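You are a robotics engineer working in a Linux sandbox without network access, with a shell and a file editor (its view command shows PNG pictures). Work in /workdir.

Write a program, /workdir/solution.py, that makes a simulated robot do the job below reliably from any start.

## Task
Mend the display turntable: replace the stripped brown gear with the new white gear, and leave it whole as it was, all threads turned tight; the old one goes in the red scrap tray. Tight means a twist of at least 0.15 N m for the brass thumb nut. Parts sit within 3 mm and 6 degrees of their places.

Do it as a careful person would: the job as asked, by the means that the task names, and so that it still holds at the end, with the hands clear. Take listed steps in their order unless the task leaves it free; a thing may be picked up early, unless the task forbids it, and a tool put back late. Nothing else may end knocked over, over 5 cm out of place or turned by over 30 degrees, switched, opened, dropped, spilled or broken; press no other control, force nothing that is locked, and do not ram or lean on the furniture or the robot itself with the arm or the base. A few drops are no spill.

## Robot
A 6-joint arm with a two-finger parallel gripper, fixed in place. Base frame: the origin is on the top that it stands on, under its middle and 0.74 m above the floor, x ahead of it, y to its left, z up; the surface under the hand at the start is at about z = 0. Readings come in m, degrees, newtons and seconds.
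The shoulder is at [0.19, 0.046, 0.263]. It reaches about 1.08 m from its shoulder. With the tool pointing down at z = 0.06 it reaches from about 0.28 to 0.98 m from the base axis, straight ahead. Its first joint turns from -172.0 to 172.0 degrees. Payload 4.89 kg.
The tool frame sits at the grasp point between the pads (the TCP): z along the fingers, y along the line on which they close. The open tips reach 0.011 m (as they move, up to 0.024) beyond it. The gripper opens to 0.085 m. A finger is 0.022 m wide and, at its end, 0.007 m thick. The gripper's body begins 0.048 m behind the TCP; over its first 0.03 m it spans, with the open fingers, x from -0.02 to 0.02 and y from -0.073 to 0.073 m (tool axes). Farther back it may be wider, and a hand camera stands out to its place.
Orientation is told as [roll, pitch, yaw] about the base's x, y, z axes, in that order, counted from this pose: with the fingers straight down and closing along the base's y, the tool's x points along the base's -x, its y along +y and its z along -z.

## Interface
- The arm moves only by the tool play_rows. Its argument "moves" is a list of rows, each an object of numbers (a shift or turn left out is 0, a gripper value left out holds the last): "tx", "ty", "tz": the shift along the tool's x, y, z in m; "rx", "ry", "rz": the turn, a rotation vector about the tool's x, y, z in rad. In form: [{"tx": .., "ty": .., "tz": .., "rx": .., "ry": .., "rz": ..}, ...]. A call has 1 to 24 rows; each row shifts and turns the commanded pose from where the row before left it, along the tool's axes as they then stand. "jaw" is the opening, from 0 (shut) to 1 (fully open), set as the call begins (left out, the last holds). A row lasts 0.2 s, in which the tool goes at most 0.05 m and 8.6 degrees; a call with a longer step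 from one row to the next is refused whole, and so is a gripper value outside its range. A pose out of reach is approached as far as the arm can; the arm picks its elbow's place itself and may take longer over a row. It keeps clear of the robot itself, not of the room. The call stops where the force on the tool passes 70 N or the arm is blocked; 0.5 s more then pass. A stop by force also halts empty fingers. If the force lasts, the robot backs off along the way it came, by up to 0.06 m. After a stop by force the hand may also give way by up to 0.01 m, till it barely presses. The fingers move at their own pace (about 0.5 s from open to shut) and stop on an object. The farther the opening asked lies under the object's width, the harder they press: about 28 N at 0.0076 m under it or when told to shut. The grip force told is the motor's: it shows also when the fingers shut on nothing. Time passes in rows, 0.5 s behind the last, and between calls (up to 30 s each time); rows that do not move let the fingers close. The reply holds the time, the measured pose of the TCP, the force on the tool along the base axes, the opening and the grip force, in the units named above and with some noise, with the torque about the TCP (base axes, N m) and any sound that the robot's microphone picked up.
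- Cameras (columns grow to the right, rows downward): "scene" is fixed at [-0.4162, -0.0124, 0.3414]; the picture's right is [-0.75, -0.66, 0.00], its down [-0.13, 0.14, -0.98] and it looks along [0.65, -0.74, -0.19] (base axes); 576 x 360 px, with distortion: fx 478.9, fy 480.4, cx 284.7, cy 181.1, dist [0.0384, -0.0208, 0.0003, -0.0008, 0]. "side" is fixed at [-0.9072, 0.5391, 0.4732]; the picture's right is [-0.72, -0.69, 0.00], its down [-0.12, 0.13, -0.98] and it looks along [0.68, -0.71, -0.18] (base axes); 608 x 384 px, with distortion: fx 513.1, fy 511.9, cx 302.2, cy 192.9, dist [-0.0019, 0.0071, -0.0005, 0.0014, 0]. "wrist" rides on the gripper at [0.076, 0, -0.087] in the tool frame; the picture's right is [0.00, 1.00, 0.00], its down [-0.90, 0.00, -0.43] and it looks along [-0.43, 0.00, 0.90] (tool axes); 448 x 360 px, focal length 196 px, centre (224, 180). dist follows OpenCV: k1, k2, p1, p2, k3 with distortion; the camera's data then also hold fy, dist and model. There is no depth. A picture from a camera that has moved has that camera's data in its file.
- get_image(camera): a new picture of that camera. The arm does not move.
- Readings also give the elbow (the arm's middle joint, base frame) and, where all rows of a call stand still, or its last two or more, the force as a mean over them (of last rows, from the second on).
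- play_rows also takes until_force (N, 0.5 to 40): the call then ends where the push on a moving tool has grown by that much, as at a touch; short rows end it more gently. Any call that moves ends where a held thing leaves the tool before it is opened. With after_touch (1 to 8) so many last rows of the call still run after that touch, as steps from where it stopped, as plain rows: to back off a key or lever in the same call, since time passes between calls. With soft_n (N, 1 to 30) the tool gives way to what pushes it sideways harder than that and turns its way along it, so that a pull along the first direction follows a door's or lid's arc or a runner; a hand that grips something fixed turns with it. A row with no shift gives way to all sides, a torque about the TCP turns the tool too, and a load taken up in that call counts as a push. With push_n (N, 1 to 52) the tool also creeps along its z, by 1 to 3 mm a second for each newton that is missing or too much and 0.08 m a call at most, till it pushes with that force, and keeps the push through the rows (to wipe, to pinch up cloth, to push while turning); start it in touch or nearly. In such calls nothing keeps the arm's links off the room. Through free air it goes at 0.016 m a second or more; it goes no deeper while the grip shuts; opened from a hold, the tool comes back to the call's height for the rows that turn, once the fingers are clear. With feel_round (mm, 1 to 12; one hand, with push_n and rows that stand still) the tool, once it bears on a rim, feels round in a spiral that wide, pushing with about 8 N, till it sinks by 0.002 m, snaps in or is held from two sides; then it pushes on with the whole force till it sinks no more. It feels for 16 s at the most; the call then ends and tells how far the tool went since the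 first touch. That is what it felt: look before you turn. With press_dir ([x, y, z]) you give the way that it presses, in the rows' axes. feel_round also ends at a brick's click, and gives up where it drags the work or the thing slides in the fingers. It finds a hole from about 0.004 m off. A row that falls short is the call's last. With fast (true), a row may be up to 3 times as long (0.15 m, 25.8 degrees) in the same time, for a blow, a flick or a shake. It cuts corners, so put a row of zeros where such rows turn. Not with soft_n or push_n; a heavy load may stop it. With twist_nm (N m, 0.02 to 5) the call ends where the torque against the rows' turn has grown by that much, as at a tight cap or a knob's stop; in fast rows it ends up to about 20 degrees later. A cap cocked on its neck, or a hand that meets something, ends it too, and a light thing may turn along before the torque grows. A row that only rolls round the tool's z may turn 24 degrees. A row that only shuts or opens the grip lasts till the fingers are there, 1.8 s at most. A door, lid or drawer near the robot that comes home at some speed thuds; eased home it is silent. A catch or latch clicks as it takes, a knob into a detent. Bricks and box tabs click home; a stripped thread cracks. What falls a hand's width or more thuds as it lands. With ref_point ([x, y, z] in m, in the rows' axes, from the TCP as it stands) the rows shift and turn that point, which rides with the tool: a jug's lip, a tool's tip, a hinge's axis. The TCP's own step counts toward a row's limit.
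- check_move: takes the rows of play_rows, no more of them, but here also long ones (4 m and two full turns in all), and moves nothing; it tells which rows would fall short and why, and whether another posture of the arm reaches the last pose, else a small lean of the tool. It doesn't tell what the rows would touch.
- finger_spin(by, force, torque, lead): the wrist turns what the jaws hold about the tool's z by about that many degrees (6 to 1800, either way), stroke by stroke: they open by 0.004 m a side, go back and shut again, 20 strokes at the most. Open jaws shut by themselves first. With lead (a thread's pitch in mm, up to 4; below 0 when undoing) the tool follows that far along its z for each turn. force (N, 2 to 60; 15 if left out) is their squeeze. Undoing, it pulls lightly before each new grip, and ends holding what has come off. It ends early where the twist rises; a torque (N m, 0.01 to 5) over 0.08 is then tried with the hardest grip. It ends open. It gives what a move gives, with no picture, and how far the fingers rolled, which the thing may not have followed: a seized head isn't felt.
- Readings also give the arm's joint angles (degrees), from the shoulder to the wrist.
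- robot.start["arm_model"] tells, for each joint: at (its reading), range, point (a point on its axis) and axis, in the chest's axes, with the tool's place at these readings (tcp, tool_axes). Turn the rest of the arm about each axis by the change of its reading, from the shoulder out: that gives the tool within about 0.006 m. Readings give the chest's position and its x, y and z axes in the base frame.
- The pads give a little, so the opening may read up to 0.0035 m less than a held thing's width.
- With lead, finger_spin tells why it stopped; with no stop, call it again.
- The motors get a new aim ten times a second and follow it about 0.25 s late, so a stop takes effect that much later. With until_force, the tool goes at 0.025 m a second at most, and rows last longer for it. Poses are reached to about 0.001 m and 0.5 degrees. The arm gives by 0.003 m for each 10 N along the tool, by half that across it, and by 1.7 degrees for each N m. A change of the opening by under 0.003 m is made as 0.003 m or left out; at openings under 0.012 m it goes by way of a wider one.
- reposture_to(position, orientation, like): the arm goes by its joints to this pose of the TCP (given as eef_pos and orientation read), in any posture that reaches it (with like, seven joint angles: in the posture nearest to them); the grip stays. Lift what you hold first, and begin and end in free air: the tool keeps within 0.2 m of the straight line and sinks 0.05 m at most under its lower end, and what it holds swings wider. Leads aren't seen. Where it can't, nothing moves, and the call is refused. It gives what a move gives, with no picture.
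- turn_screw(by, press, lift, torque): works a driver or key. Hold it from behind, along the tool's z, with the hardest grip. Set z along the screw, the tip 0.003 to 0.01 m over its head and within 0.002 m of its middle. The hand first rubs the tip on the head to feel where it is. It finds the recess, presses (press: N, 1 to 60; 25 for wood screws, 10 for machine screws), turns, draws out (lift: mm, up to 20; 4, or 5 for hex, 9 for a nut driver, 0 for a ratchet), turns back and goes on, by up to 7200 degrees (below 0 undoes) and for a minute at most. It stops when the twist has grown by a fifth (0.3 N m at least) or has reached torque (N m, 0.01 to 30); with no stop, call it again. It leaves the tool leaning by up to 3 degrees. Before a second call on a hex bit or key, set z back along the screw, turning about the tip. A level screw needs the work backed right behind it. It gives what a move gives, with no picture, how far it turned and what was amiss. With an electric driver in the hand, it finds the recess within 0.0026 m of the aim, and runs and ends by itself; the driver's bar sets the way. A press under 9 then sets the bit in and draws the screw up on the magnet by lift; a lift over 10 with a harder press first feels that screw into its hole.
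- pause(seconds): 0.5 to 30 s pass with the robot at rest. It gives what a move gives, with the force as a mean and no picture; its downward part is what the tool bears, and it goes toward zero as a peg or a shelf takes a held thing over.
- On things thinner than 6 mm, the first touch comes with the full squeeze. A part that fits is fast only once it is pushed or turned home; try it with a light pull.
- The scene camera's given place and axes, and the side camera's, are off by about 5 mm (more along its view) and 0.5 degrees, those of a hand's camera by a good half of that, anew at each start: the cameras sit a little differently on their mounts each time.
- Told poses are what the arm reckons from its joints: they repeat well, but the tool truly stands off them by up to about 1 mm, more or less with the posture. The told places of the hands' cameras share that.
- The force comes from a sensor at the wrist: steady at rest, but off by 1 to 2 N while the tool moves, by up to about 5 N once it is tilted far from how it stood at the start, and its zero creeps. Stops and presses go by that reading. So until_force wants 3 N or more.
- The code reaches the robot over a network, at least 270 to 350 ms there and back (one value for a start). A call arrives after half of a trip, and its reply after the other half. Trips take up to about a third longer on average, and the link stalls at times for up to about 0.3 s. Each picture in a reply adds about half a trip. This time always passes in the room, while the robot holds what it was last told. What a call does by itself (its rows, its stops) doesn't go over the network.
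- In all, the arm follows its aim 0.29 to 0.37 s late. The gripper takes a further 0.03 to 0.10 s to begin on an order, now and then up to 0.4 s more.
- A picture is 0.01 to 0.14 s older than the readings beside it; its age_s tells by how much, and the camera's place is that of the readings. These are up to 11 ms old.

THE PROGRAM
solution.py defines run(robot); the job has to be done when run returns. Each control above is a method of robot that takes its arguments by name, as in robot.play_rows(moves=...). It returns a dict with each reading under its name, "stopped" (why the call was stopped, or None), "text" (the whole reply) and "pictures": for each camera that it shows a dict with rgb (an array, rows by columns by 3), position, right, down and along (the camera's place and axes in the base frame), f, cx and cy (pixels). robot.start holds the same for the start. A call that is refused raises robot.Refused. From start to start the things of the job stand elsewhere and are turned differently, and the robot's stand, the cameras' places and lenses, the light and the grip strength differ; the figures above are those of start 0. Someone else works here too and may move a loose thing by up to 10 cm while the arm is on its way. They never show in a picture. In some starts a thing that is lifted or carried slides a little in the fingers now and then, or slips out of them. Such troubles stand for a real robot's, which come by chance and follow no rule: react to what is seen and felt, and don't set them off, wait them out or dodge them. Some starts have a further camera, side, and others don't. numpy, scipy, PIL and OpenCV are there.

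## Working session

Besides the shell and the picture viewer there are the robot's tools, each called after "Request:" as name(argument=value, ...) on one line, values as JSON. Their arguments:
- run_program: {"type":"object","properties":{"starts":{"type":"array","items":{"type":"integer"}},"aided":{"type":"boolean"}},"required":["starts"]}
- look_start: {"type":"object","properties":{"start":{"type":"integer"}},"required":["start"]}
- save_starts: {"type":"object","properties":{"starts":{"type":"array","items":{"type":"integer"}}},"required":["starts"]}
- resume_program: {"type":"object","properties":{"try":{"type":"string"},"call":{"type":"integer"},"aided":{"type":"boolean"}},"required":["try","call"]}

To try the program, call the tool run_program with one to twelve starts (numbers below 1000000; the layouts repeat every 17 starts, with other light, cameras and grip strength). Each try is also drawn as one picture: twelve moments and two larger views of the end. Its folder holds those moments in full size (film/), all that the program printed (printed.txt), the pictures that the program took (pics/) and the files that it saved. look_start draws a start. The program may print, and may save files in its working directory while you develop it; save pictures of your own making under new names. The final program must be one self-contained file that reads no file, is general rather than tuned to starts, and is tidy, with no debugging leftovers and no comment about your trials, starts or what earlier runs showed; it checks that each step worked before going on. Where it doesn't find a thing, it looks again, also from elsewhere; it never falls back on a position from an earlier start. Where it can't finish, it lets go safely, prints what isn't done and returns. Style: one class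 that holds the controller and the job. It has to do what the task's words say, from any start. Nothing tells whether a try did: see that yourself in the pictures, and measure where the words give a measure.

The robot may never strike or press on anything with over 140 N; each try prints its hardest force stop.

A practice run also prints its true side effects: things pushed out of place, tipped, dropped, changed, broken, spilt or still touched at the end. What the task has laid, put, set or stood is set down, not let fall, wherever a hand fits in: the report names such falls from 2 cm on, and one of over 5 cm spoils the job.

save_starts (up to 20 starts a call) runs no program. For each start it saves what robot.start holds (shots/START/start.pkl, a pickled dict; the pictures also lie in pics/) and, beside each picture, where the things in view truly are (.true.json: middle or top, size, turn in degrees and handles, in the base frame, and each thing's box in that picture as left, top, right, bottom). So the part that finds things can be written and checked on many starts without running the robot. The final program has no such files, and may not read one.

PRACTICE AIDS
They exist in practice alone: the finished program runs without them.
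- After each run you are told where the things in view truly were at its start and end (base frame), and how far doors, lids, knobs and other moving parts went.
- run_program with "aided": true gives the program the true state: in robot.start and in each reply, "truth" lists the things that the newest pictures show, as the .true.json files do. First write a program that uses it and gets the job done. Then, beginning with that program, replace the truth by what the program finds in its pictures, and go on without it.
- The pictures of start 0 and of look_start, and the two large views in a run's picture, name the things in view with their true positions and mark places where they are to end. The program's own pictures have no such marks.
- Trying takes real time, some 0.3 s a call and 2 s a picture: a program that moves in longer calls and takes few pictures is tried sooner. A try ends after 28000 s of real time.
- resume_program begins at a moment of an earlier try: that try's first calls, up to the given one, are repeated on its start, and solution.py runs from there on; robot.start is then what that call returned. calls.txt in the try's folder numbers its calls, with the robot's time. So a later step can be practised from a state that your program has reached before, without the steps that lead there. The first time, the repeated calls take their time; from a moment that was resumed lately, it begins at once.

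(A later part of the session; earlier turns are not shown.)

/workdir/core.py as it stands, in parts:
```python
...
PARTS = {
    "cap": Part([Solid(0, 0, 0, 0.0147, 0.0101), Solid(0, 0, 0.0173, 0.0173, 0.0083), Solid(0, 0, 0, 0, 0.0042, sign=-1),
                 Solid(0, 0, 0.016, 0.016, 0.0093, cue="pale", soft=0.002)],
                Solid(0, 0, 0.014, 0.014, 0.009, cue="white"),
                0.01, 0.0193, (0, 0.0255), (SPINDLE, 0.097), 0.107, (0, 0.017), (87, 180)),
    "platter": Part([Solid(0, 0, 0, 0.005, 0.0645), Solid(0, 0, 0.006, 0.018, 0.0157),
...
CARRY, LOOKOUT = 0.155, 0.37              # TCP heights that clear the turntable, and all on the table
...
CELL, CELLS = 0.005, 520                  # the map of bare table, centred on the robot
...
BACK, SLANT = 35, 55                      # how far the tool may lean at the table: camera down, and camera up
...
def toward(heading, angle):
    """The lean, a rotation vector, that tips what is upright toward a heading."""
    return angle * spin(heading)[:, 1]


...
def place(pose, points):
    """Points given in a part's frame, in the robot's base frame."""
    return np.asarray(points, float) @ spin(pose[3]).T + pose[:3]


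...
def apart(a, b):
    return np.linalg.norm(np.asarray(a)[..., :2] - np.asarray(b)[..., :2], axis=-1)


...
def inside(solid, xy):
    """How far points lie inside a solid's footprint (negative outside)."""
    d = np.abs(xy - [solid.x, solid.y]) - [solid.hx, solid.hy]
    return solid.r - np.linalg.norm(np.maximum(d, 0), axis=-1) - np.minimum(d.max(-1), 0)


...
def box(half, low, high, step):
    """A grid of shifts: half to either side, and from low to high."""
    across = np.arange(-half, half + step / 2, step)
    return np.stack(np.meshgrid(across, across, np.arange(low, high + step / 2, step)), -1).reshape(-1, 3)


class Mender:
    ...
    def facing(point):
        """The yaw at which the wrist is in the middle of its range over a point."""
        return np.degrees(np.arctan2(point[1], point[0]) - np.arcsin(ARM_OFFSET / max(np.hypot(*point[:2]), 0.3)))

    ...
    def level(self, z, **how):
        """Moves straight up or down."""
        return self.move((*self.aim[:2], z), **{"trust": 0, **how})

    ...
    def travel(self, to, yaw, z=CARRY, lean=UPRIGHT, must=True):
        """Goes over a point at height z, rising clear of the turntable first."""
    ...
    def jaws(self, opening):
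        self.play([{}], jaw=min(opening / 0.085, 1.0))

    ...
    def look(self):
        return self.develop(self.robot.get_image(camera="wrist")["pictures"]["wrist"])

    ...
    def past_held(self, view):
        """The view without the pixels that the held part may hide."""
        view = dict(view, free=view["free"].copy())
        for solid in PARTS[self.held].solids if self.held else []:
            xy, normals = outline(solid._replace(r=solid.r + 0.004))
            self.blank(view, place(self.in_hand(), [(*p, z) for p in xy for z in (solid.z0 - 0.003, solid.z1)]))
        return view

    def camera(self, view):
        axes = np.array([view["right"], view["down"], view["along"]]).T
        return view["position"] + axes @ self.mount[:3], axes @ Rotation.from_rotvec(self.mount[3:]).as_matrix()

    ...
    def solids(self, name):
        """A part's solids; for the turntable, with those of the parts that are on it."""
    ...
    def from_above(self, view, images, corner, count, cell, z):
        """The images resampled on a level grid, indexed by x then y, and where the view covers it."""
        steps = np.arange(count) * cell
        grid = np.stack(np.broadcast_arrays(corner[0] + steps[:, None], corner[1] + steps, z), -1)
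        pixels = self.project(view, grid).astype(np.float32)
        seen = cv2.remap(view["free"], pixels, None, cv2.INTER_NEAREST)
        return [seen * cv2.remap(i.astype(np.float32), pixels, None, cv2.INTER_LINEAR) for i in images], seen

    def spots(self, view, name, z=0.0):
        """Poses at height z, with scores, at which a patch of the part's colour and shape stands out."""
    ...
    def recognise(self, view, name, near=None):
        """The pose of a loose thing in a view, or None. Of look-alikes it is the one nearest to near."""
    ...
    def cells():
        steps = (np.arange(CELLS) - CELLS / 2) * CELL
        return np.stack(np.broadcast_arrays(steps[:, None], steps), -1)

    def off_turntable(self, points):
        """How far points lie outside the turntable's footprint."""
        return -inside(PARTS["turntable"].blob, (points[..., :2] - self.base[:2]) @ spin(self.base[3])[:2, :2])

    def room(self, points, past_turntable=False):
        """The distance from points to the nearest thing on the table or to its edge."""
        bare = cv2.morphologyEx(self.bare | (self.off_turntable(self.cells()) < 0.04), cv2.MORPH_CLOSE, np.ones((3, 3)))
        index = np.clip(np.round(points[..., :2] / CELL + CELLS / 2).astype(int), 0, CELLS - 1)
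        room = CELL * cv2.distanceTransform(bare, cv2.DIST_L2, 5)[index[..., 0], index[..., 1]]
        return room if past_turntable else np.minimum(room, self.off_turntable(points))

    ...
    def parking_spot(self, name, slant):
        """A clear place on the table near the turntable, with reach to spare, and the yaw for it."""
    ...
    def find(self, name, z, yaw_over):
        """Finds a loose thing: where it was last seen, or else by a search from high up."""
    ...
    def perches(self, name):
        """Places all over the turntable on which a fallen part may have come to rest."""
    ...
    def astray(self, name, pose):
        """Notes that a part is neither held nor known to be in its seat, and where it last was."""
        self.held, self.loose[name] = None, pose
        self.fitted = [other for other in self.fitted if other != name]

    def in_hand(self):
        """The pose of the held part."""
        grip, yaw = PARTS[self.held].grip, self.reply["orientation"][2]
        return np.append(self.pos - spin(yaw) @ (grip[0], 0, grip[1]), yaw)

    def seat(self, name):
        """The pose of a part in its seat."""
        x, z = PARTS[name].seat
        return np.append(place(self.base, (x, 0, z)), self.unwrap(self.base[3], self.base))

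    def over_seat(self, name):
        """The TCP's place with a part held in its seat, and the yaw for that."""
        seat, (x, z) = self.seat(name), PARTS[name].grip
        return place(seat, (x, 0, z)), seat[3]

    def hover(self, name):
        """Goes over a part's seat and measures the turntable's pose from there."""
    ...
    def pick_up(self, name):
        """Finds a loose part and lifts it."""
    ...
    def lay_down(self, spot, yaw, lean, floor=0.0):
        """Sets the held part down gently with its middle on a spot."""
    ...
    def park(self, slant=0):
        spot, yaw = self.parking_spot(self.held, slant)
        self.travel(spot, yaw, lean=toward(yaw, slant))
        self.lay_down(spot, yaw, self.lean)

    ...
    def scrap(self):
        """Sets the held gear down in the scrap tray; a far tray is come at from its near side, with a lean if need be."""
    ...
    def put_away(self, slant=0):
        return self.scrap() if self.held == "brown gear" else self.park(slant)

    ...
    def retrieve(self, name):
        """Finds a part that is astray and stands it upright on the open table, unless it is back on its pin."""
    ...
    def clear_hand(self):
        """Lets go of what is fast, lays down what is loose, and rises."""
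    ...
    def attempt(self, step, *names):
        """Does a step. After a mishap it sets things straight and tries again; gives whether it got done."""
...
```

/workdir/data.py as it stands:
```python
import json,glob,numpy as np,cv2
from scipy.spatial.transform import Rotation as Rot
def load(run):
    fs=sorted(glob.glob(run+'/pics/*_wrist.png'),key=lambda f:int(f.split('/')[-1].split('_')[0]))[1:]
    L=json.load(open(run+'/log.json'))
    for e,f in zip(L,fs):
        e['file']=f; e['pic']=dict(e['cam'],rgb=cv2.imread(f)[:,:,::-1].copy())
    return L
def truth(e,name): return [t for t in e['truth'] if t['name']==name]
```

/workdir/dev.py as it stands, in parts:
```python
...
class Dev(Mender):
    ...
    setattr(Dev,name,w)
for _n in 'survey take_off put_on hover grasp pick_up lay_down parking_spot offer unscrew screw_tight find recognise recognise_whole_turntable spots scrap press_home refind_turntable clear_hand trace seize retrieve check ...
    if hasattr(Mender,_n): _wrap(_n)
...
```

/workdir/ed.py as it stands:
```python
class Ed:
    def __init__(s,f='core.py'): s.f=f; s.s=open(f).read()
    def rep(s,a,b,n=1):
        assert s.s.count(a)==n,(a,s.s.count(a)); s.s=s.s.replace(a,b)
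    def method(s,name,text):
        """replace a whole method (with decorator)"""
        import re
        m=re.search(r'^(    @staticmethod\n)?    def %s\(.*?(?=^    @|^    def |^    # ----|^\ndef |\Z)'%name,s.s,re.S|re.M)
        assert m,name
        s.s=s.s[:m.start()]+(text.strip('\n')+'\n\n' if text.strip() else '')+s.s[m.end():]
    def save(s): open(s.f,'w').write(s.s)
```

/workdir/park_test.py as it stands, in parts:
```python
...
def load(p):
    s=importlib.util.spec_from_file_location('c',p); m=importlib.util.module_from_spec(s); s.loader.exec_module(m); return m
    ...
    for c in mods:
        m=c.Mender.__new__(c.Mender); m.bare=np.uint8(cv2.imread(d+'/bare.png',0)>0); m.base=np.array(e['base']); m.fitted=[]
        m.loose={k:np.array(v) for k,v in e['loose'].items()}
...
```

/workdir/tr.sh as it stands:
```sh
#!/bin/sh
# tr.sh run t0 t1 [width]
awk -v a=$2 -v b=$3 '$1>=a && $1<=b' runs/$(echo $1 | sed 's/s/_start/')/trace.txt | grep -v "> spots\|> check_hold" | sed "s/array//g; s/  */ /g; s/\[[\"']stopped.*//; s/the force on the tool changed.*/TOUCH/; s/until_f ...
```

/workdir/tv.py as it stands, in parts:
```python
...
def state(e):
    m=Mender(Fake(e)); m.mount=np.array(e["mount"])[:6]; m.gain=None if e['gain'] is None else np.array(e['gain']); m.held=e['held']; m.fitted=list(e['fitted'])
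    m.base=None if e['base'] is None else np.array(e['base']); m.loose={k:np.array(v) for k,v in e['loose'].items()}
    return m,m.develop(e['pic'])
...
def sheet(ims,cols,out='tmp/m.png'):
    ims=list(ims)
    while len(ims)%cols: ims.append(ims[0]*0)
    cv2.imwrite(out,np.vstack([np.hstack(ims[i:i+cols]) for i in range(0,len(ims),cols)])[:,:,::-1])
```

View /workdir/runs/024_start46/film.png

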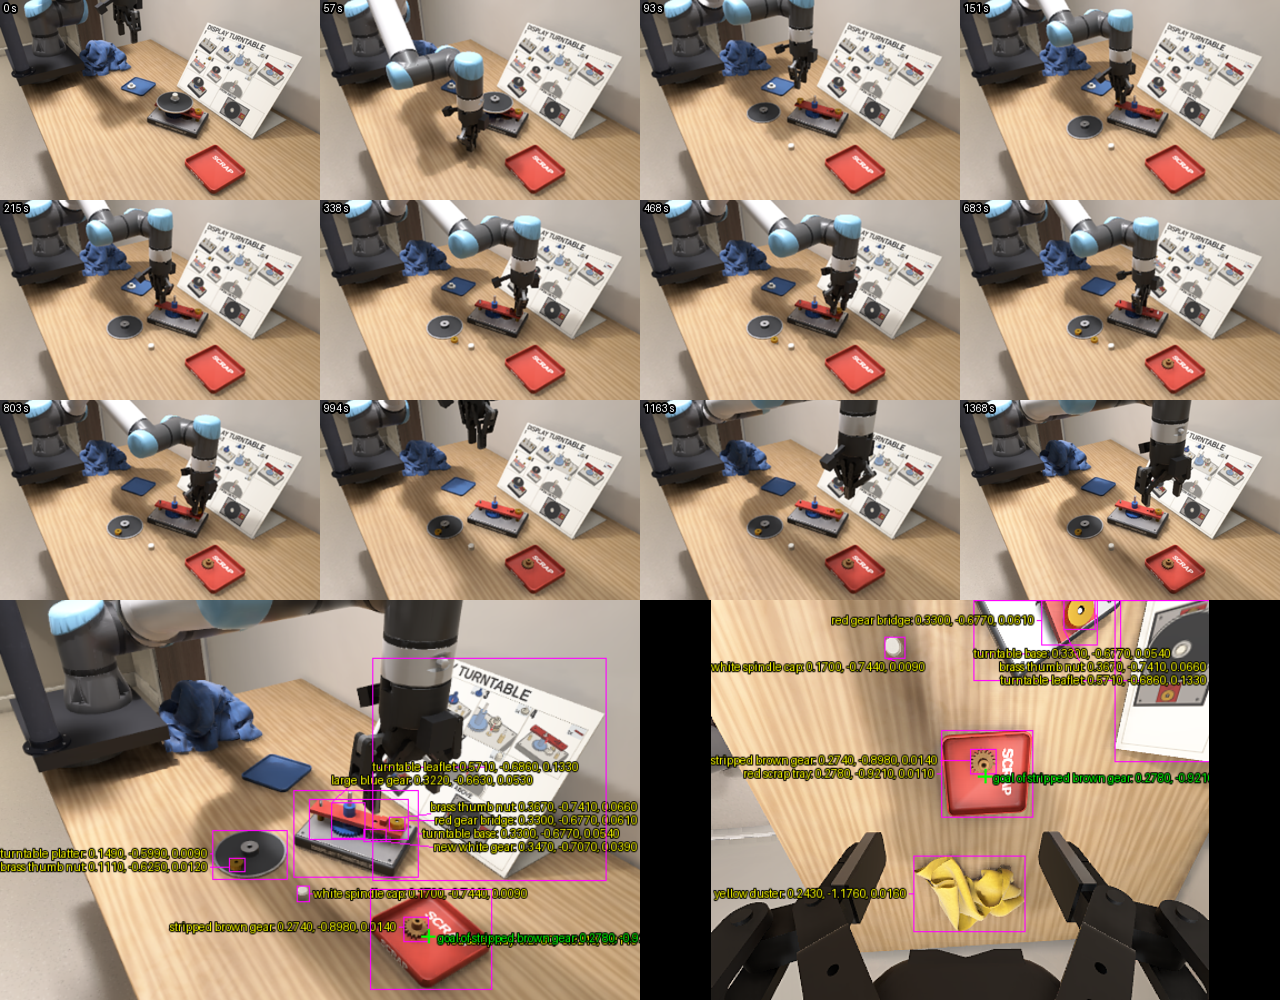

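```bash
cd /workdir && cat tv.py; cat t4.py; grep -n "make_out\|> spots\|> seize" -A0 runs/024_start46/trace.txt | grep make_out | cut -c1-200 | head; sed -n 776,800p runs/024_start46/trace.txt | cut -c1-170; python3 t4.py 024s46:24,36,37,49,53,54
```

```text
from data import *
import core
from core import *
np.set_printoptions(precision=2,suppress=True,linewidth=200)
U=np.array([1000,1000,1000,1])
class Fake:
    def __init__(s,e): s.start={'eef_pos':e['p'],'orientation':e['o'],'opening':e['w'],'joint angles':e['j'],'pictures':{}}
def state(e):
    m=Mender(Fake(e)); m.mount=np.array(e["mount"])[:6]; m.gain=None if e['gain'] is None else np.array(e['gain']); m.held=e['held']; m.fitted=list(e['fitted'])
    m.base=None if e['base'] is None else np.array(e['base']); m.loose={k:np.array(v) for k,v in e['loose'].items()}
    return m,m.develop(e['pic'])
def tpose(e,name,k=0):
    t=truth(e,name)[k]; return np.array([*t['centre'][:2],t['foot_top_z'][0],t['yaw']],float)
def overlay(m,v,solids,pose,sc=2,reach=1.5):
    im=v['rgb'].copy(); im[v['free']==0,2]=120
    im=cv2.resize(im,None,fx=sc,fy=sc,interpolation=cv2.INTER_CUBIC)
    if solids:
      for e in m.edges(v,solids,pose,reach):
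        u=e[3:5] if e[7]>0 else m.project(v,place(pose,e[:3]))
        cv2.circle(im,tuple(((u+0.5)*sc-0.5).round().astype(int).tolist()),1,(0,255,0) if e[7]>0 else (255,0,255),-1)
    return im
def crop(m,v,point,half=30,sc=5,im=None):
    u=m.project(v,np.array(point[:3])); im=v['rgb'] if im is None else im
    c=cv2.getRectSubPix(np.ascontiguousarray(im),(2*half,2*half),(float(u[0]),float(u[1])))
    return cv2.resize(c,None,fx=sc,fy=sc,interpolation=cv2.INTER_CUBIC)
def sheet(ims,cols,out='tmp/m.png'):
    ims=list(ims)
    while len(ims)%cols: ims.append(ims[0]*0)
    cv2.imwrite(out,np.vstack([np.hstack(ims[i:i+cols]) for i in range(0,len(ims),cols)])[:,:,::-1])
from tv import *
import sys
ims=[]
for a in sys.argv[1:]:
    r,idx=a.split(':'); L=load('runs/'+r.replace('s','_start'))
    for i in idx.split(','):
        im=L[int(i)]['pic']['rgb'].copy(); cv2.putText(im,a.split(':')[0]+'#'+i,(5,350),0,.7,(255,255,0),2); ims.append(im)
sheet(ims,4 if len(ims)>6 else 3)
761: 1074.6    make_out near nut 1 [ 0.21  -1.087  0.     0.   ] (0.008, 0.006, (45, 90, 180)) q 0.04 [ 0.2034 -1.0994  0.013 ] tilt 95 TRUE []
776: 1098.7    make_out near nut 1 [ 0.377 -0.766  0.     0.   ] (0.008, 0.006, (45, 90, 180)) q -0.03 [ 0.3684 -0.7515  0.0182] tilt 85 TRUE []
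793: 1119.1    make_out near nut 1 [ 0.145 -1.113  0.     0.   ] (0.008, 0.006, (45, 90, 180)) q 0.11 [ 0.1415 -1.0995  0.002 ] tilt 49 TRUE []
835: 1159.0    make_out near nut 1 [ 0.208 -1.086  0.     0.   ] (0.008, 0.006, (45, 90, 180)) q 0.02 [ 0.2026 -1.0962  0.0175] tilt 95 TRUE []
847: 1174.4    make_out nothing
867: 1198.2    make_out near nut 1 [ 0.145 -1.114  0.     0.   ] (0.008, 0.006, (45, 90, 180)) q 0.10 [ 0.1422 -1.0973  0.004 ] tilt 49 TRUE []
909: 1238.3    make_out near nut 1 [ 0.211 -1.088  0.     0.   ] (0.008, 0.006, (45, 90, 180)) q 0.02 [ 0.2031 -1.0979  0.015 ] tilt 95 TRUE []
924: 1261.9    make_out near nut 1 [ 0.377 -0.766  0.     0.   ] (0.008, 0.006, (45, 90, 180)) q -0.03 [ 0.3689 -0.7513  0.0177] tilt 85 TRUE []
942: 1285.1    make_out nothing
954: 1299.5    make_out near nut 1 [ 0.148 -1.112  0.     0.   ] (0.008, 0.006, (45, 90, 180)) q 0.14 [ 0.1404 -1.1     0.002 ] tilt 49 TRUE []
 1098.7    make_out near nut 1 [ 0.377 -0.766  0.     0.   ] (0.008, 0.006, (45, 90, 180)) q -0.03 [ 0.3684 -0.7515  0.0182] tilt 85 TRUE []
 1103.0    . 1 {'jaw': 0.0} 0.3668 -0.7688 0.1344 | 0.2 -0.2 -166.4 F -0.2 -0.9 0.2 Mz -0.03 op 0.0  
 1104.2    . 1 {} 0.3667 -0.7688 0.1549 | 0.2 -0.2 -166.4 F -0.5 -0.8 -0.6 Mz -0.04 op 0.0  
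 1106.4    . 6 {} 0.3293 -0.6769 0.3698 | 0.2 0.3 -168.6 F -0.4 -0.1 -0.6 Mz -0.03 op 0.0  
 1106.4    look #50 lookout/lookouts/leads/trace
 1106.4    > spots near nut
 1106.4     = [(array([ 0.341, -1.21 ,  0.   ,  0.   ]), 0.26), (array([ 0.145, -1.113,  0.   ,  0.   ]), 0.23)]
 1108.7    . 1 {'jaw': 1.0} 0.3294 -0.6769 0.3697 | 0.1 0.3 -168.6 F -0.2 -0.3 -0.4 Mz -0.03 op 0.0848  
 1112.0    . 11 {} 0.2479 -0.8677 0.274 | 0.1 -0.2 -95.3 F 0.0 -0.4 -0.3 Mz 0.0 op 0.0848  ['out of reach, approached as far as the arm can: row 10 (row 10: joint 3 at it
 1113.2    . 12 {} 0.2462 -0.8693 0.272 | 0.1 -0.3 -94.4 F -0.4 -0.7 0.3 Mz 0.01 op 0.0848  ['out of reach, approached as far as the arm can: row 1 (row 1: joint 3 at its
 1114.4    . 8 {} 0.2446 -0.8714 0.2695 | 0.2 -0.5 -94.5 F -0.5 -0.6 0.4 Mz -0.02 op 0.0848  ['out of reach, approached as far as the arm can: row 1 (row 1: joint 3 at it
 1115.6    . 12 {} 0.2433 -0.8728 0.2676 | 0.2 -0.6 -93.5 F -0.7 0.1 0.3 Mz 0.01 op 0.0848  ['out of reach, approached as far as the arm can: row 1 (row 1: joint 3 at its
 1115.6    look #51 views_round/trace/retrieve
 1117.4    . 9 {} 0.2421 -0.8749 0.2669 | -0.1 -1.0 -93.5 F -0.4 -0.2 -0.1 Mz -0.01 op 0.0848  ['out of reach, approached as far as the arm can: row 1 (row 1: joint 3 at 
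 1117.4    look #52 views_round/trace/retrieve
 1119.1    . 12 {} 0.2404 -0.8774 0.2637 | 0.4 -1.1 -95.0 F -0.1 -0.2 0.4 Mz 0.01 op 0.0848  ['out of reach, approached as far as the arm can: row 1 (row 1: joint 3 at it
 1119.1    look #53 views_round/trace/retrieve
 1119.1    make_out near nut 1 [ 0.145 -1.113  0.     0.   ] (0.008, 0.006, (45, 90, 180)) q 0.11 [ 0.1415 -1.0995  0.002 ] tilt 49 TRUE []
 1119.1    = [[0.142, -1.1, 0.002], [[0.975, -0.025, 0.219], [0.178, 0.674, -0.717], [-0.13, 0.738, 0.662]]]
 1119.1   > seize near nut [ 0.1415 -1.0995  0.002 ] [[ 0.9754 -0.0246  0.2191]
 [ 0.178   0.6744 -0.7166]
 [-0.1301  0.738   0.6622]]
 1119.1    !!! the near nut lies out of reach
 1119.1  > clear_hand
 1123.9   . 1 {'jaw': 1.0} 0.2404 -0.8775 0.2638 | 0.4 -1.2 -95.0 F -0.2 -0.1 -0.2 Mz 0.01 op 0.0848  
```

View /workdir/tmp/m.png

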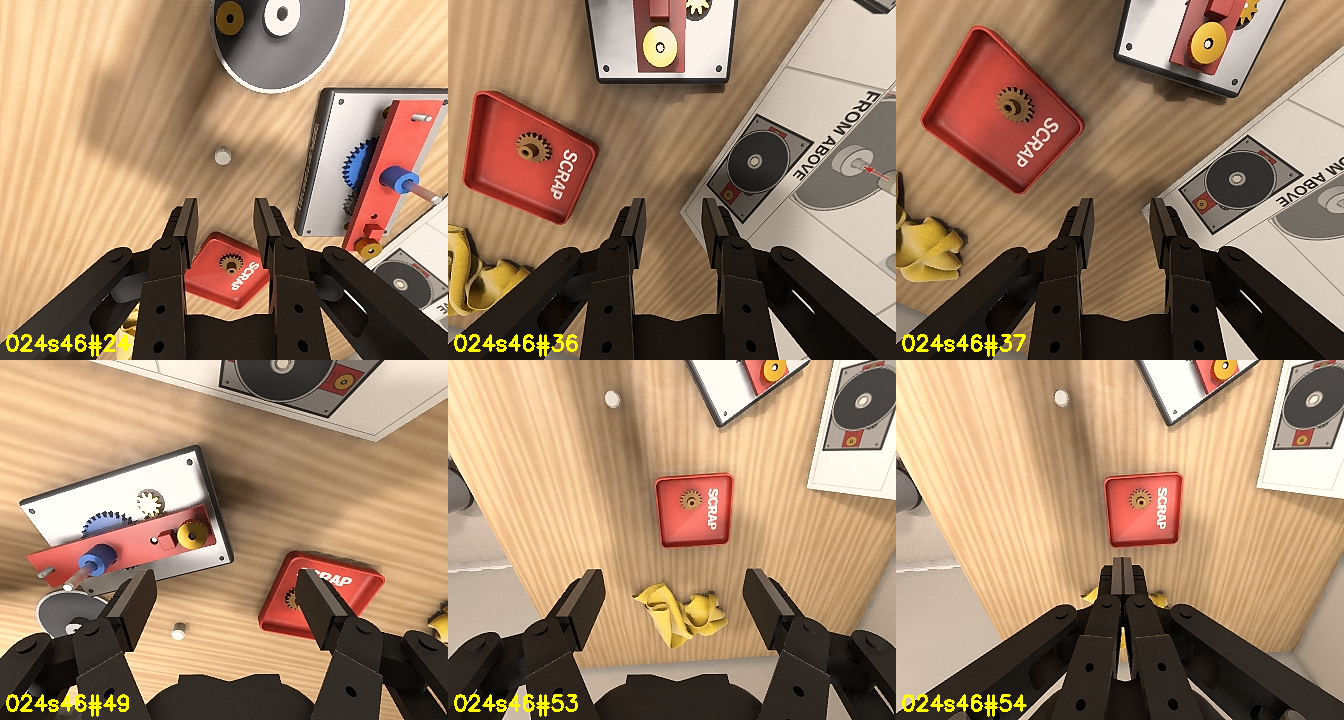

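```bash
cd /workdir && ./tr.sh 024s47 625 640 170 | head -40
```

```text
 625.3 . 1 {} 0.6756 0.2288 0.0733 | -0.2 -0.2 41.0 F 0.6 0.3 -0.3 Mz 0.0 op 0.0272 
 626.4 . 1 {jaw: 0.259} 0.6757 0.2287 0.0732 | -0.2 -0.2 41.0 F 0.5 0.5 -0.3 Mz -0.02 op 0.022 
 627.5 . 1 {} 0.6757 0.2302 0.0736 | -0.2 -0.2 41.0 F 0.4 0.4 0.2 Mz -0.01 op 0.022 
 630.2 . 10 {uf: 5} 0.6759 0.2303 0.0616 | -0.1 -0.2 41.0 F 0.6 0.3 0.7 Mz 0.0 op 0.022 stopped in row 10: TOUCH
 631.8 . 3 {} 0.6761 0.23 0.1553 | -0.2 -0.2 41.0 F 0.5 0.2 0.2 Mz -0.03 op 0.022 
 631.8 > put_on bridge
 631.8 > take_off bridge
 631.8 > pick_up bridge
 633.1 . 1 {jaw: 0.591} 0.6761 0.23 0.1548 | -0.2 -0.2 41.0 F 0.5 0.5 0.1 Mz -0.01 op 0.05 
 633.1 > find bridge 0.155
 635.2 . 6 {} 0.5748 0.0203 0.1541 | 0.3 -0.2 1.3 F 1.0 0.6 0.0 Mz 0.0 op 0.05 
 635.2 look #18 inspect/find/pick_up
 635.2 > recognise bridge [0.545 0.02 0. 1.4903]
 635.2 = [(([0.546, 0.02 , 0. , 0. ]), 0.54)]
 635.2 fit 6 [544.8 20.6 0. 1.3] d [-1.6 0.7 0. 1.3] q 0.70 
 635.2 fit 6 [544.8 20.5 0. 181.4] d [-1.5 0.7 0. 1.4] q 0.35 
 635.2 fit 6 [544.8 20.6 0. 1.3] d [-0.2 0.6 0. -0.1] q 0.70 
 635.2 = [0.5448 0.0206 0. 1.3491]
 635.2 = [0.5448 0.0206 0. 1.3491]
 637.2 . 1 {} 0.5744 0.0217 0.1551 | 0.0 -0.1 1.5 F 0.4 0.4 -0.2 Mz -0.02 op 0.05 
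 637.2 look #19 inspect/pick_up/put_on
 637.2 > recognise bridge [0.5448 0.0206 0. 1.3491]
 637.2 = [(([0.582, 0.019, 0. , 0. ]), 0.46)]
 637.2 fit 6 [584.5 21.8 0. 1.5] d [2.5 2.5 0. 1.5] q 0.32 
 637.2 fit 6 [584.1 21.8 0. 181.5] d [2.1 2.5 0. 1.5] q 0.15 
 637.2 !!! the bridge is not where it was
 637.2 > clear_hand
 639.5 . 1 {jaw: 0.729} 0.5743 0.0217 0.1549 | 0.0 -0.1 1.5 F 0.5 0.3 0.1 Mz -0.02 op 0.062 
 639.5 > retrieve bridge
 639.5 > trace bridge
```

```bash
cd /workdir && cat > clut.py <<'EOF'
from tv import *
import glob
tot=0;bad=0;miss=0;hit=0;ims=[]
for d in sorted(glob.glob('runs/02[0-4]_start*')):
    try: L=load(d); bare=np.uint8(cv2.imread(d+'/bare.png',0)>0)
    except Exception: continue
    row=[]
    for i,e in enumerate(L):
        if not e['tag'].startswith('inspect/find/pick_up') or not e['step'] or 'gear' in e['step']: continue
        name=e['step'].split(' ',1)[1]
        if name not in e['loose']: continue
        m,v=state(e); m.bare=bare
        (wood,),seen=m.from_above(v,[v['wood']],np.full(2,-CELL*CELLS/2),CELLS,CELL,0.0)
        taken=cv2.morphologyEx(np.uint8((seen>0.99)&(wood<0.3)),cv2.MORPH_OPEN,np.ones((2,2)))>0
        c=m.cells(); near=(apart(c,m.pos)<0.13)&(m.room(c)>0.06)
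        own=np.min([apart(c,place(m.loose[name],(x,0,0))) for x in PARTS[name].spine],0)<PARTS[name].size
        for o,p in m.loose.items():
            for x in PARTS[o].spine: near&=apart(c,place(p,(x,0,0)))>PARTS[o].size+0.025
        n=(taken&near).sum(); k=(taken&own).sum(); tot+=1; bad+=n>0; miss+=k==0
        row.append('%d/%d'%(n,k))
        if n>0 or k==0:
            im=v['rgb'].copy(); im[~v['wood']&(v['free']>0),2]=255; cv2.putText(im,'%s#%d %s'%(d[5:],i,name),(5,350),0,.6,(255,255,0),2); ims.append(im)
    print(d[5:],*row)
print(tot,bad,miss); sheet(ims[:12],4)
EOF
python3 clut.py
```

```text
020_start32 0/174 0/15 0/13 0/511 0/6
020_start36
020_start37 0/183 0/192 0/14 0/14 0/511 0/8
020_start38 0/175 28/14 0/13 0/10 0/515 0/7
020_start39 0/195 0/13 0/12 0/510 15/8
020_start40 0/199 17/14 37/0 0/515 1147/11
020_start41
020_start42
021_start36 0/179 0/15 2/0 0/508 0/6
021_start40 0/195 10/16 8/15 0/513 0/9
021_start41 0/183 0/14 6/14 0/510 0/9
021_start43 10/187 10/184 12/14 0/13 0/513 0/7
021_start44 0/179 0/14 0/15 0/511 0/8
021_start45 1/185 0/14 0/13 0/514 5/9
022_start36
022_start46
022_start47
022_start48
022_start49
022_start50
022_start51
022_start52
024_start36 0/173 0/15 0/15 0/512 0/6
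024_start46 0/180 101/18 75/0 0/0 0/0
024_start47 8/176 11/185 175/10 0/12 0/507 0/6
024_start48 0/185 0/16 0/0 0/513 0/9
024_start49 0/181 0/14 0/14 0/508 0/5
024_start50 0/178 0/190 4/13 5/0 0/513 0/9
024_start51 0/192 0/14 0/14 0/14 0/508 0/8
024_start52 0/184 0/17 0/15 0/519 71/10
101 22 7
```

View /workdir/tmp/m.png

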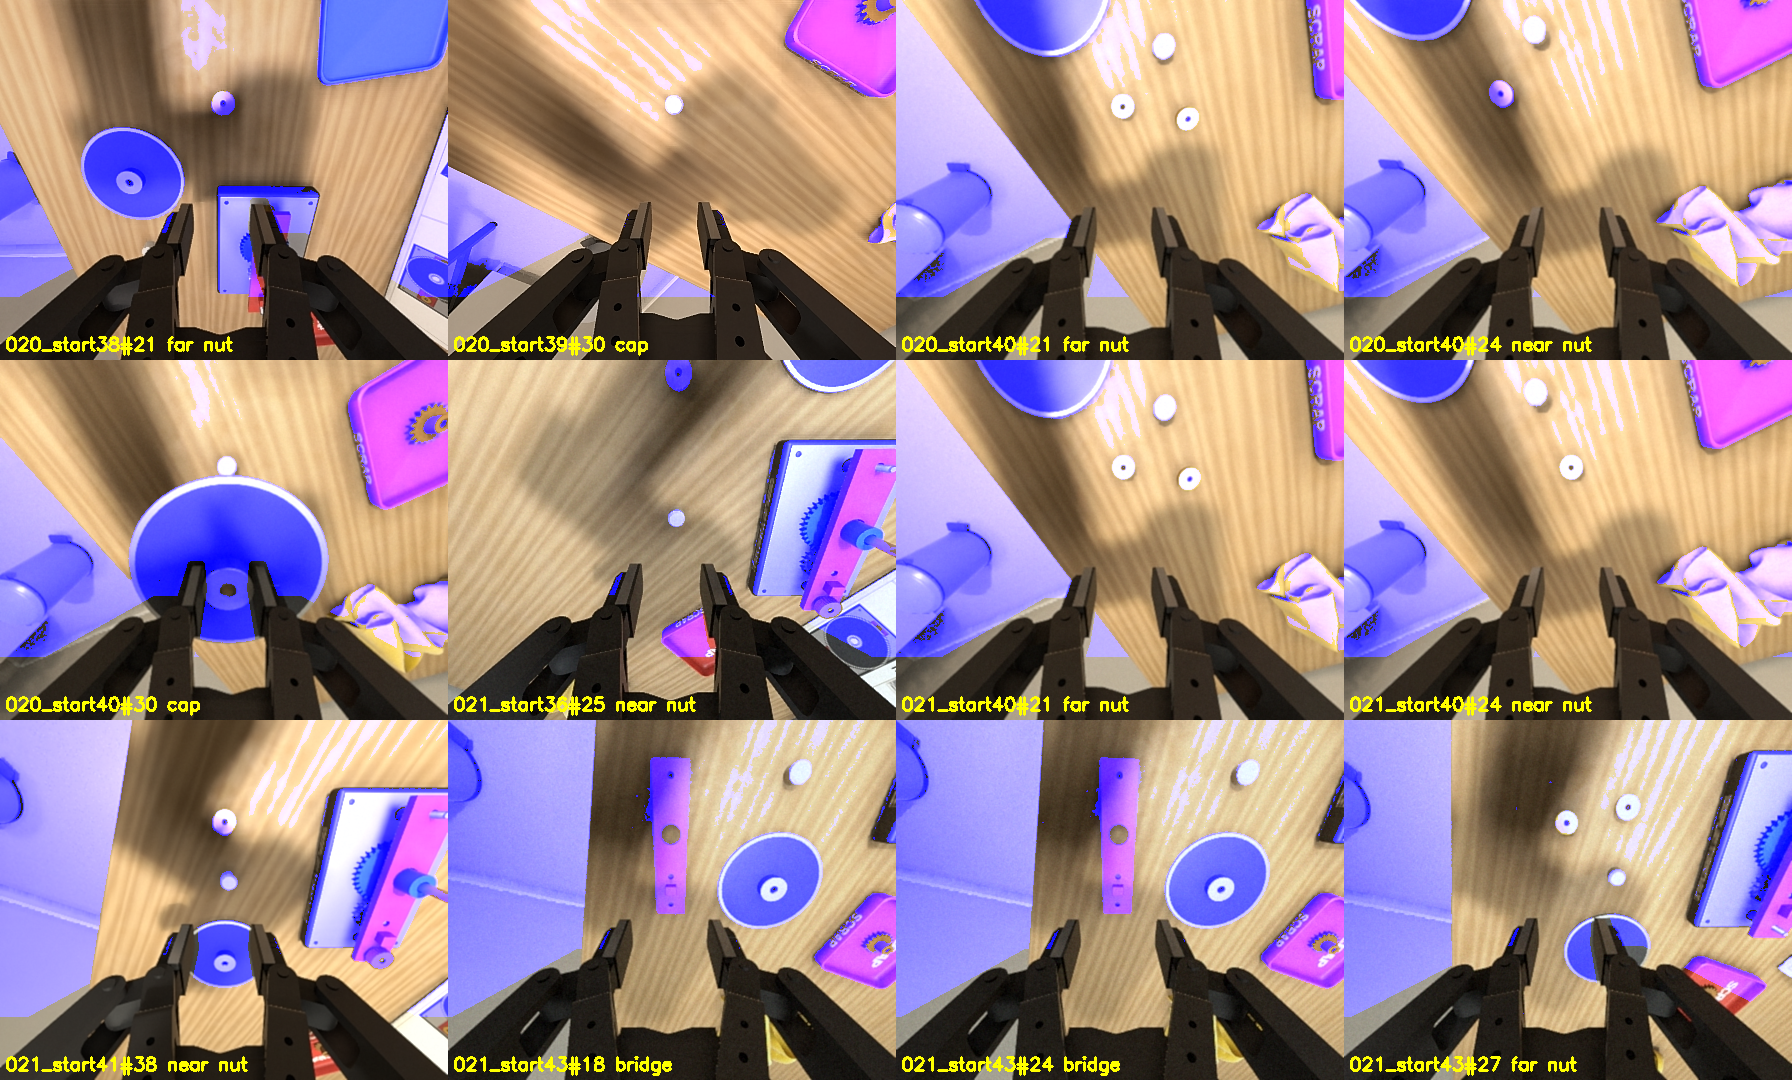

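```bash
cd /workdir && cat > tmp/e25.py <<'EOF'
import sys; sys.path.insert(0,'/workdir')
from ed import Ed
e=Ed()
e.rep('''        brass = 1.6 * g - 0.5 * r - 1.3 * b
''','''        brass = 1.6 * g - 0.5 * r - 1.3 * b
        warm = (r > 1.07 * g) | (rgb[..., 0] > 245) & (rgb[..., 1] < 250)   # in glare, red is the first to clip
''',1)
e.rep('wood=(r > 1.07 * g) & (r < 1.4 * g)','wood=warm & (r < 1.4 * g)',1)
e.save()
EOF
python3 tmp/e25.py; python3 clut.py | grep -v "start[0-9]*$"
```

```text
020_start32 0/174 0/15 0/13 0/511 0/6
020_start37 0/183 0/192 0/14 0/10 0/511 0/8
020_start38 0/175 28/13 0/3 0/1 0/515 0/7
020_start39 0/195 0/3 0/12 0/510 0/8
020_start40 0/199 0/13 25/0 0/515 1147/11
021_start36 0/179 0/15 2/0 0/508 0/6
021_start40 0/195 0/10 0/15 0/513 0/9
021_start41 0/183 0/14 0/13 0/510 0/9
021_start43 10/187 10/184 7/13 0/13 0/513 0/7
021_start44 0/179 0/14 0/15 0/511 0/8
021_start45 0/185 0/5 0/11 0/514 0/9
024_start36 0/173 0/15 0/15 0/512 0/6
024_start46 0/180 62/18 75/0 0/0 0/0
024_start47 0/176 0/185 60/10 0/10 0/507 0/6
024_start48 0/185 0/16 0/0 0/513 0/9
024_start49 0/181 0/14 0/12 0/508 0/5
024_start50 0/178 0/190 4/13 5/0 0/513 0/9
024_start51 0/192 0/14 0/14 0/14 0/508 0/8
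024_start52 0/184 0/17 0/15 0/519 71/10
101 13 7
```

View /workdir/tmp/m.png

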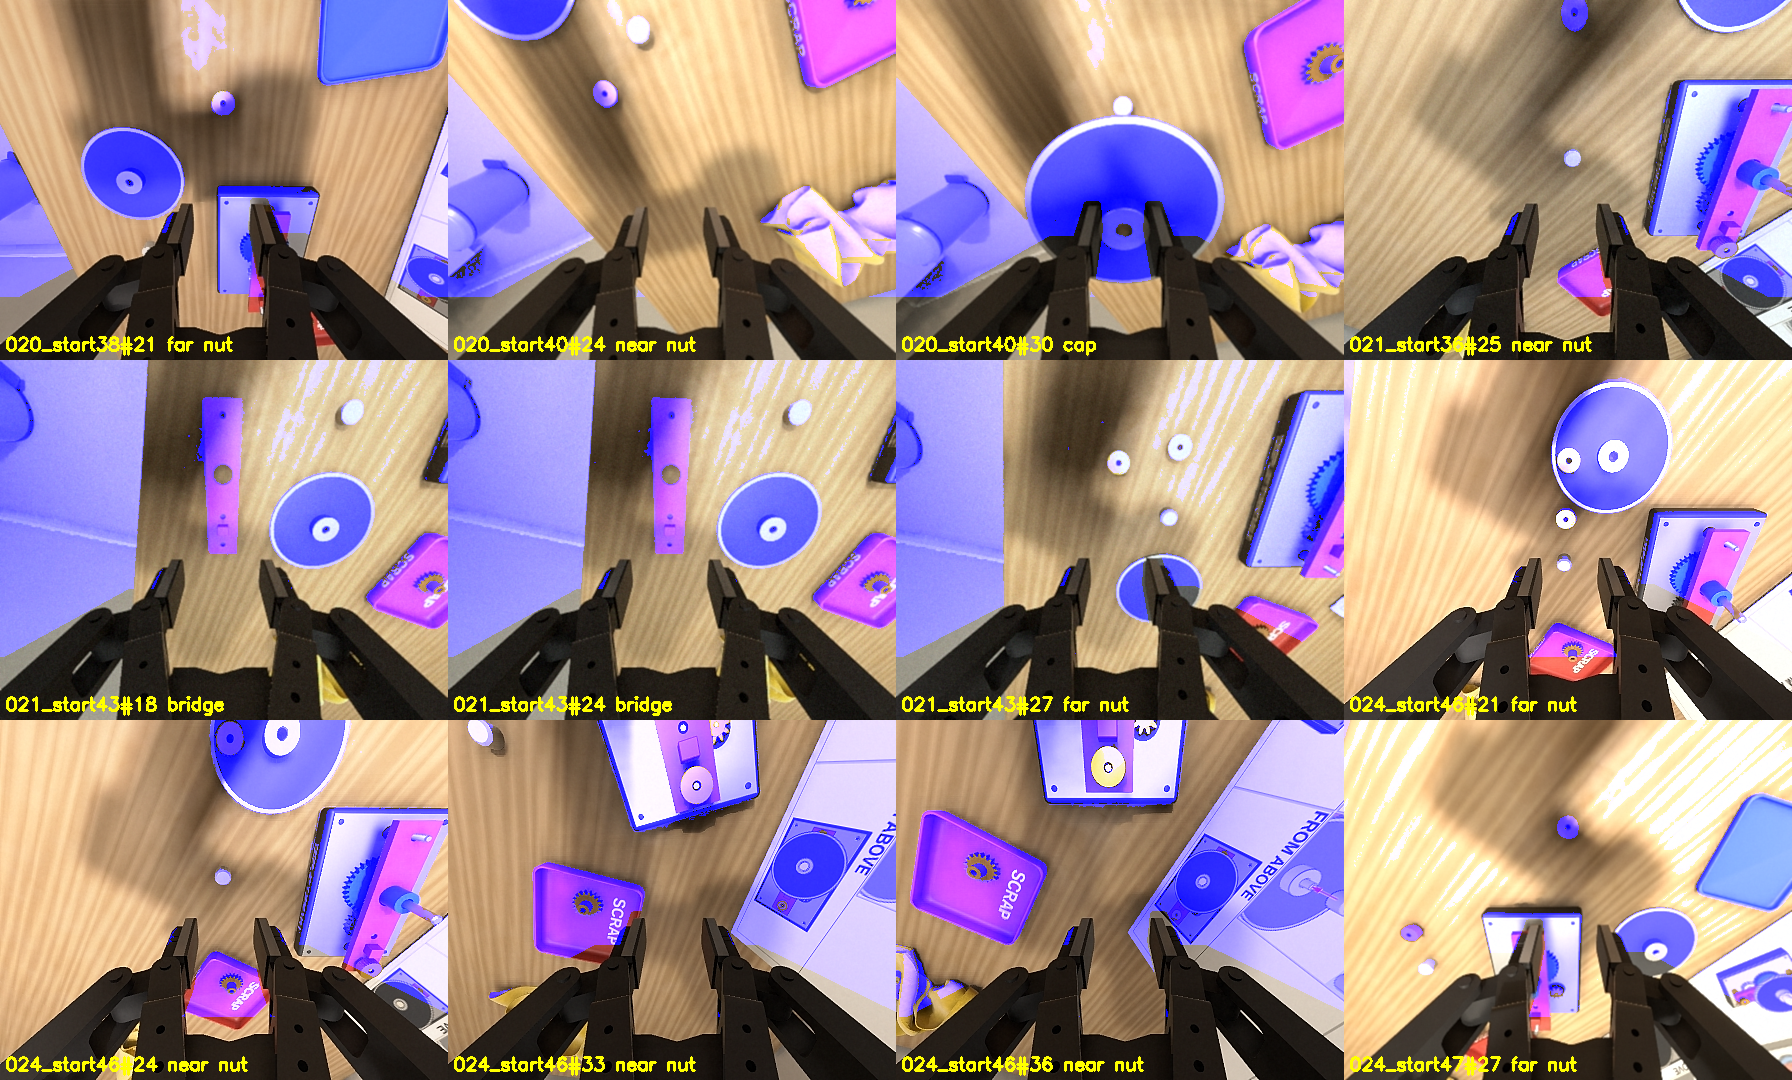

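```bash
cd /workdir && cat > tmp/e26.py <<'EOF'
import sys; sys.path.insert(0,'/workdir')
from ed import Ed
e=Ed()
e.rep('''        warm = (r > 1.07 * g) | (rgb[..., 0] > 245) & (rgb[..., 1] < 250)   # in glare, red is the first to clip
''','''        beige, warm = (r < 1.4 * g) & (b > 0.55 * g) & (b < 0.86 * g) & (g > 25), r > 1.07 * g
        glare = (rgb[..., 0] > 245) & (rgb[..., 1] < 250)   # red is the first to clip
''',1)
e.rep('''                    wood=warm & (r < 1.4 * g) & (b > 0.55 * g) & (b < 0.86 * g) & (g > 25),
''','''                    wood=beige & warm, foreign=~(beige & (warm | glare)),
''',1)
# look-alikes that are fitted
e.rep('''        found = []
        for spot, score in self.spots(view, name):
            if any(''','''        eye, found = self.camera(view)[0], []
        for other in self.fitted:
            if PARTS[other].blob == part.blob:
                ray = place(self.seat(other), (0, 0, part.blob.z0)) - eye
                others.append(eye + ray * (part.blob.z0 - eye[2]) / ray[2])
        for spot, score in self.spots(view, name):
            if any(''',1)
e.rep('''        (wood,), _ = self.from_above(view, [view["wood"]], np.full(2, -CELL * CELLS / 2), CELLS, CELL, 0.0)
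        near = apart(self.cells(), view["position"]) < 0.55
        self.bare |= cv2.morphologyEx(np.uint8(near & (wood > 0.5)), cv2.MORPH_OPEN, np.ones((3, 3)))
        return view
''','''        self.bare |= self.chart(view, "wood", 3) & (apart(self.cells(), view["position"]) < 0.55)
        return view

    def chart(self, view, cue, least):
        """The map's cells in which a view shows a cue, in patches at least so many cells wide."""
        (shown,), _ = self.from_above(view, [view[cue]], np.full(2, -CELL * CELLS / 2), CELLS, CELL, 0.0)
        return cv2.morphologyEx(np.uint8(shown > 0.6), cv2.MORPH_OPEN, np.ones((least, least))) > 0
''',1)
e.rep('''    def parking_spot(self, name, slant):
        """A clear place on the table near the turntable, with reach to spare, and the yaw for it."""''','''    def parking_spot(self, name, slant, taken):
        """A place near the turntable, with reach to spare and clear of the taken points too, and the yaw for it."""''',1)
e.rep('''            for angle in (slant, -BACK) if slant else ():
                lacks.append(''','''            if len(taken):
                lacks.append(part.size + 0.04 - apart(spine[:, :, None], taken).min((0, 2)))
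            for angle in (slant, -BACK) if slant else ():
                lacks.append(''',1)
e.rep('''    def inspect(self, name, guess, z, yaw):''','''    def free_spot(self, name, slant=0):
        """A parking spot and its yaw, looked at from above in case something has been moved there."""
        part, taken = PARTS[name], np.zeros((0, 2))
        for _ in range(4):
            spot, yaw = self.parking_spot(name, slant, taken)
            pose = np.array([*spot, 0, yaw])
            self.travel(place(pose, (0 if self.held else -0.03, 0, 0)), yaw)
            things = self.cells()[self.chart(self.past_held(self.look()), "foreign", 2)]
            gaps = np.min([apart(things, place(pose, (x, 0, 0))) for x in part.spine], 0) - part.size
            if (gaps > 0.015).all():
                break
            taken = np.vstack([taken, things[gaps < 0.1]])
        return spot, yaw

    def inspect(self, name, guess, z, yaw):''',1)
e.method('park','''    def park(self, slant=0, site=None):
        spot, yaw = site or self.free_spot(self.held, slant)
        self.travel(spot, yaw, lean=toward(yaw, slant))
        self.lay_down(spot, yaw, self.lean)
''')
e.method('put_away','''    def put_away(self, slant=0, site=None):
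        return self.scrap() if self.held == "brown gear" else self.park(slant, site)
''')
e.rep('''        part = PARTS[name]
        self.hover(name)
        point, yaw = self.over_seat(name)
        try:''','''        part = PARTS[name]
        site = self.free_spot(name) if part.size >= SMALL else None   # in the hand it would hide the spot
        self.hover(name)
        point, yaw = self.over_seat(name)
        try:''',1)
e.rep('''        self.level(CARRY)
        self.put_away()
''','''        self.level(CARRY)
        self.put_away(site=site)
''',1)
e.rep('''EASY_REACH = 0.86                         # from the base axis
''','''EASY_REACH, FULL_REACH = 0.86, 1.03       # from the base axis
SMALL = 0.025                             # parts under this size may tumble any way when they fall
''',1)
e.rep('part.size < 0.025 else 45','part.size < SMALL else 45',1)
e.rep('elif part.size < 0.025:','elif part.size < SMALL:',1)
e.rep('''                fresh = score > least and apart(tried, spot).min() > 0.012 and apart(spot, last) < 0.5
                if fresh and self.off_turntable(spot) > 0 and (in_tray or self.room(spot) > 0):
''','''                fresh = score > least and apart(tried, spot).min() > 0.012
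                near = apart(spot, last) < 0.5 and np.hypot(*spot[:2]) < FULL_REACH
                if fresh and near and self.off_turntable(spot) > 0 and (in_tray or self.room(spot) > CELL):
''',1)
e.rep('''        if self.off_turntable(last) < 0.06:
            yield self.perches(name), 0.012, 0.004 if part.size < 0.025 else 0.024, part.tilts
            self.jaws(0)
''','''        if self.off_turntable(last) < 0.06 and part.size >= SMALL:
            shifts = product((-0.012, 0.012), (-0.012, 0.012), [0.004], [0] if part.blob.r else range(-16, 17, 8))
            yield [self.seat(name) + shift for shift in shifts], 0.012, 0.024, part.tilts
        elif self.off_turntable(last) < 0.06:
            yield self.perches("turntable", self.base), 0.012, 0.004, part.tilts
        if part.size < SMALL and "platter" in self.loose and apart(last, self.loose["platter"]) < 0.2:
            yield self.perches("platter", self.find("platter", CARRY, self.facing)), 0.012, 0.004, part.tilts
        self.jaws(0)
''',1)
e.method('perches','''    def perches(self, name, pose):
        """Places all over a large thing on which a small one may have come to rest."""
        return [np.append(place(pose, (x, y, s.z1)), 0) for x, y, _ in box(0.084, 0, 0, 0.024) for s in self.solids(name)
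                if s.sign > 0 and s.r + s.hx > 0.025 and inside(s, np.array([x, y])) > -0.008]
''')
e.rep('point[2] > 0.03 else 0.07 if self.room(point) > 0.09 else 0.135','point[2] > 0.03 else 0.07 if self.room(point) > 0.09 and point[2] < 0.003 else 0.135',1)
e.save()
EOF
python3 tmp/e26.py; sed -i "s/refind_turntable clear_hand/refind_turntable free_spot clear_hand/" dev.py; cat exp2.py | head -50; grep -n "0\.025" core.py
```

```text
# ======== experiment: recovery from falls ========
def _trial(s,name,mode,rng):
    s.step=name+' '+mode
    s.take_off(name); s.pick_up(name); yaw=s.unwrap(s.base[3],s.base)
    if mode=='beside':
        p,y=s.over_seat(name); s.travel(p+np.array([*rng.normal(0,0.015,2),0]),y)
    else:
        p,yaw=s.parking_spot(name,0); s.travel(p,yaw)
        if mode=='lean': s.move((*p,0.11),lean=toward(yaw,rng.uniform(35,55)),must=False)
    s.loose[name]=s.in_hand(); s.held=None; s.jaws(0.085); t0=s.reply['t']; print('\n'+name,mode,'t=%.0f'%t0,end=': ')
    for tries in range(3):
        try:
            s.clear_hand(); s.retrieve(name); print('OK %.0fs'%(s.reply['t']-t0),end=''); return True
        except RuntimeError as e: print('<%s>'%e,end=' ')
    return False
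def experiment(s):
    s.attempt(s.survey); rng=np.random.default_rng(int(abs(s.base[0])*1e5))
    for name,plan in (('cap',['lean','beside']),('white gear',['lean','lean']),('platter',['flat']),('near nut',['lean','lean','beside'])):
        for mode in plan:
            try:
                if not _trial(s,name,mode,rng): break
            except RuntimeError as e:
                print('\nTRIAL',name,e); s.attempt(s.clear_hand); break
        s.attempt(s.take_off,name)
Dev.run=experiment
44:                0.01, 0.0193, (0, 0.0255), (SPINDLE, 0.097), 0.107, (0, 0.017), (87, 180)),
57:                   0.025, 0.0382, (0.01, 0.024), (0, 0.051), 0.078, (0, 0.008), (12,), (-0.07, 0, 0.07)),
69:SMALL = 0.025                             # parts under this size may tumble any way when they fall
110:    return 0.025 - 1.8 * opening ** 2
636:        crowding = np.maximum(0.025 - self.room(hand, past_turntable=True), 0) * (hand[..., 2] < 0.26)
769:                if s.sign > 0 and s.r + s.hx > 0.025 and inside(s, np.array([x, y])) > -0.008]
926:            if self.reaches([spot + 0.09 * UP, spot + 0.025 * UP], yaw, lean):
982:                if self.reaches([foot + 0.025 * UP], self.facing(foot)):
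```

```bash
cd /workdir && cat > exp3.py <<'EOF'

# ======== experiment: stale memory of the platter, and falls on it ========
def experiment(s):
    s.attempt(s.survey); s.attempt(s.take_off,'cap')
    cap=s.loose.pop('cap'); s.attempt(s.take_off,'platter'); s.loose['cap']=cap
    print('platter-cap %.3f'%apart(cap,s.loose['platter']))
    pl=s.loose.pop('platter'); s.attempt(s.take_off,'near nut'); s.loose['platter']=pl
    print('nut-platter %.3f'%apart(pl,s.loose['near nut']))
    for name in ('near nut','white gear'):
        s.step=name; s.pick_up(name); p=place(pl,(0.01,0.04,0)); s.travel(p,s.facing(p),0.075)
        s.astray(name,s.in_hand()); s.jaws(0.085); t0=s.reply['t']; print('\n'+name,end=': ')
        for tries in range(2):
            try: s.clear_hand(); s.retrieve(name); print('OK %.0fs'%(s.reply['t']-t0),s.loose[name].round(3),end=''); break
            except RuntimeError as e: print('<%s>'%e,end=' ')
    s.attempt(s.withdraw)
Dev.run=experiment
EOF
cat core.py dev.py exp3.py > solution.py; python3 - <<'EOF'
from tv import *
L=load('runs/024_start46'); bare=np.uint8(cv2.imread('runs/024_start46/bare.png',0)>0)
for i in (32,33,35,36):
    m,v=state(L[i]); print(i,m.fitted,m.recognise(v,'near nut',m.loose['near nut']))
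m,v=state(L[21]); m.bare=bare; print(m.chart(v,'foreign',2).sum(), len(m.perches('platter',m.loose['platter'])), len(m.perches('turntable',m.base)))
m.reaches=lambda *a,**k:True
print(m.parking_spot('bridge',0,m.cells()[m.chart(v,'foreign',2)][:600]))
EOF
```

```text
32 ['white gear', 'bridge', 'far nut'] None
33 ['white gear', 'bridge', 'far nut'] None
35 ['white gear', 'bridge', 'far nut'] None
36 ['white gear', 'bridge', 'far nut'] [ 0.21 -1.08  0.    0.  ]
2253 32 74
(array([ 0.1 , -0.79]), np.float64(-33.650617785683394))
```

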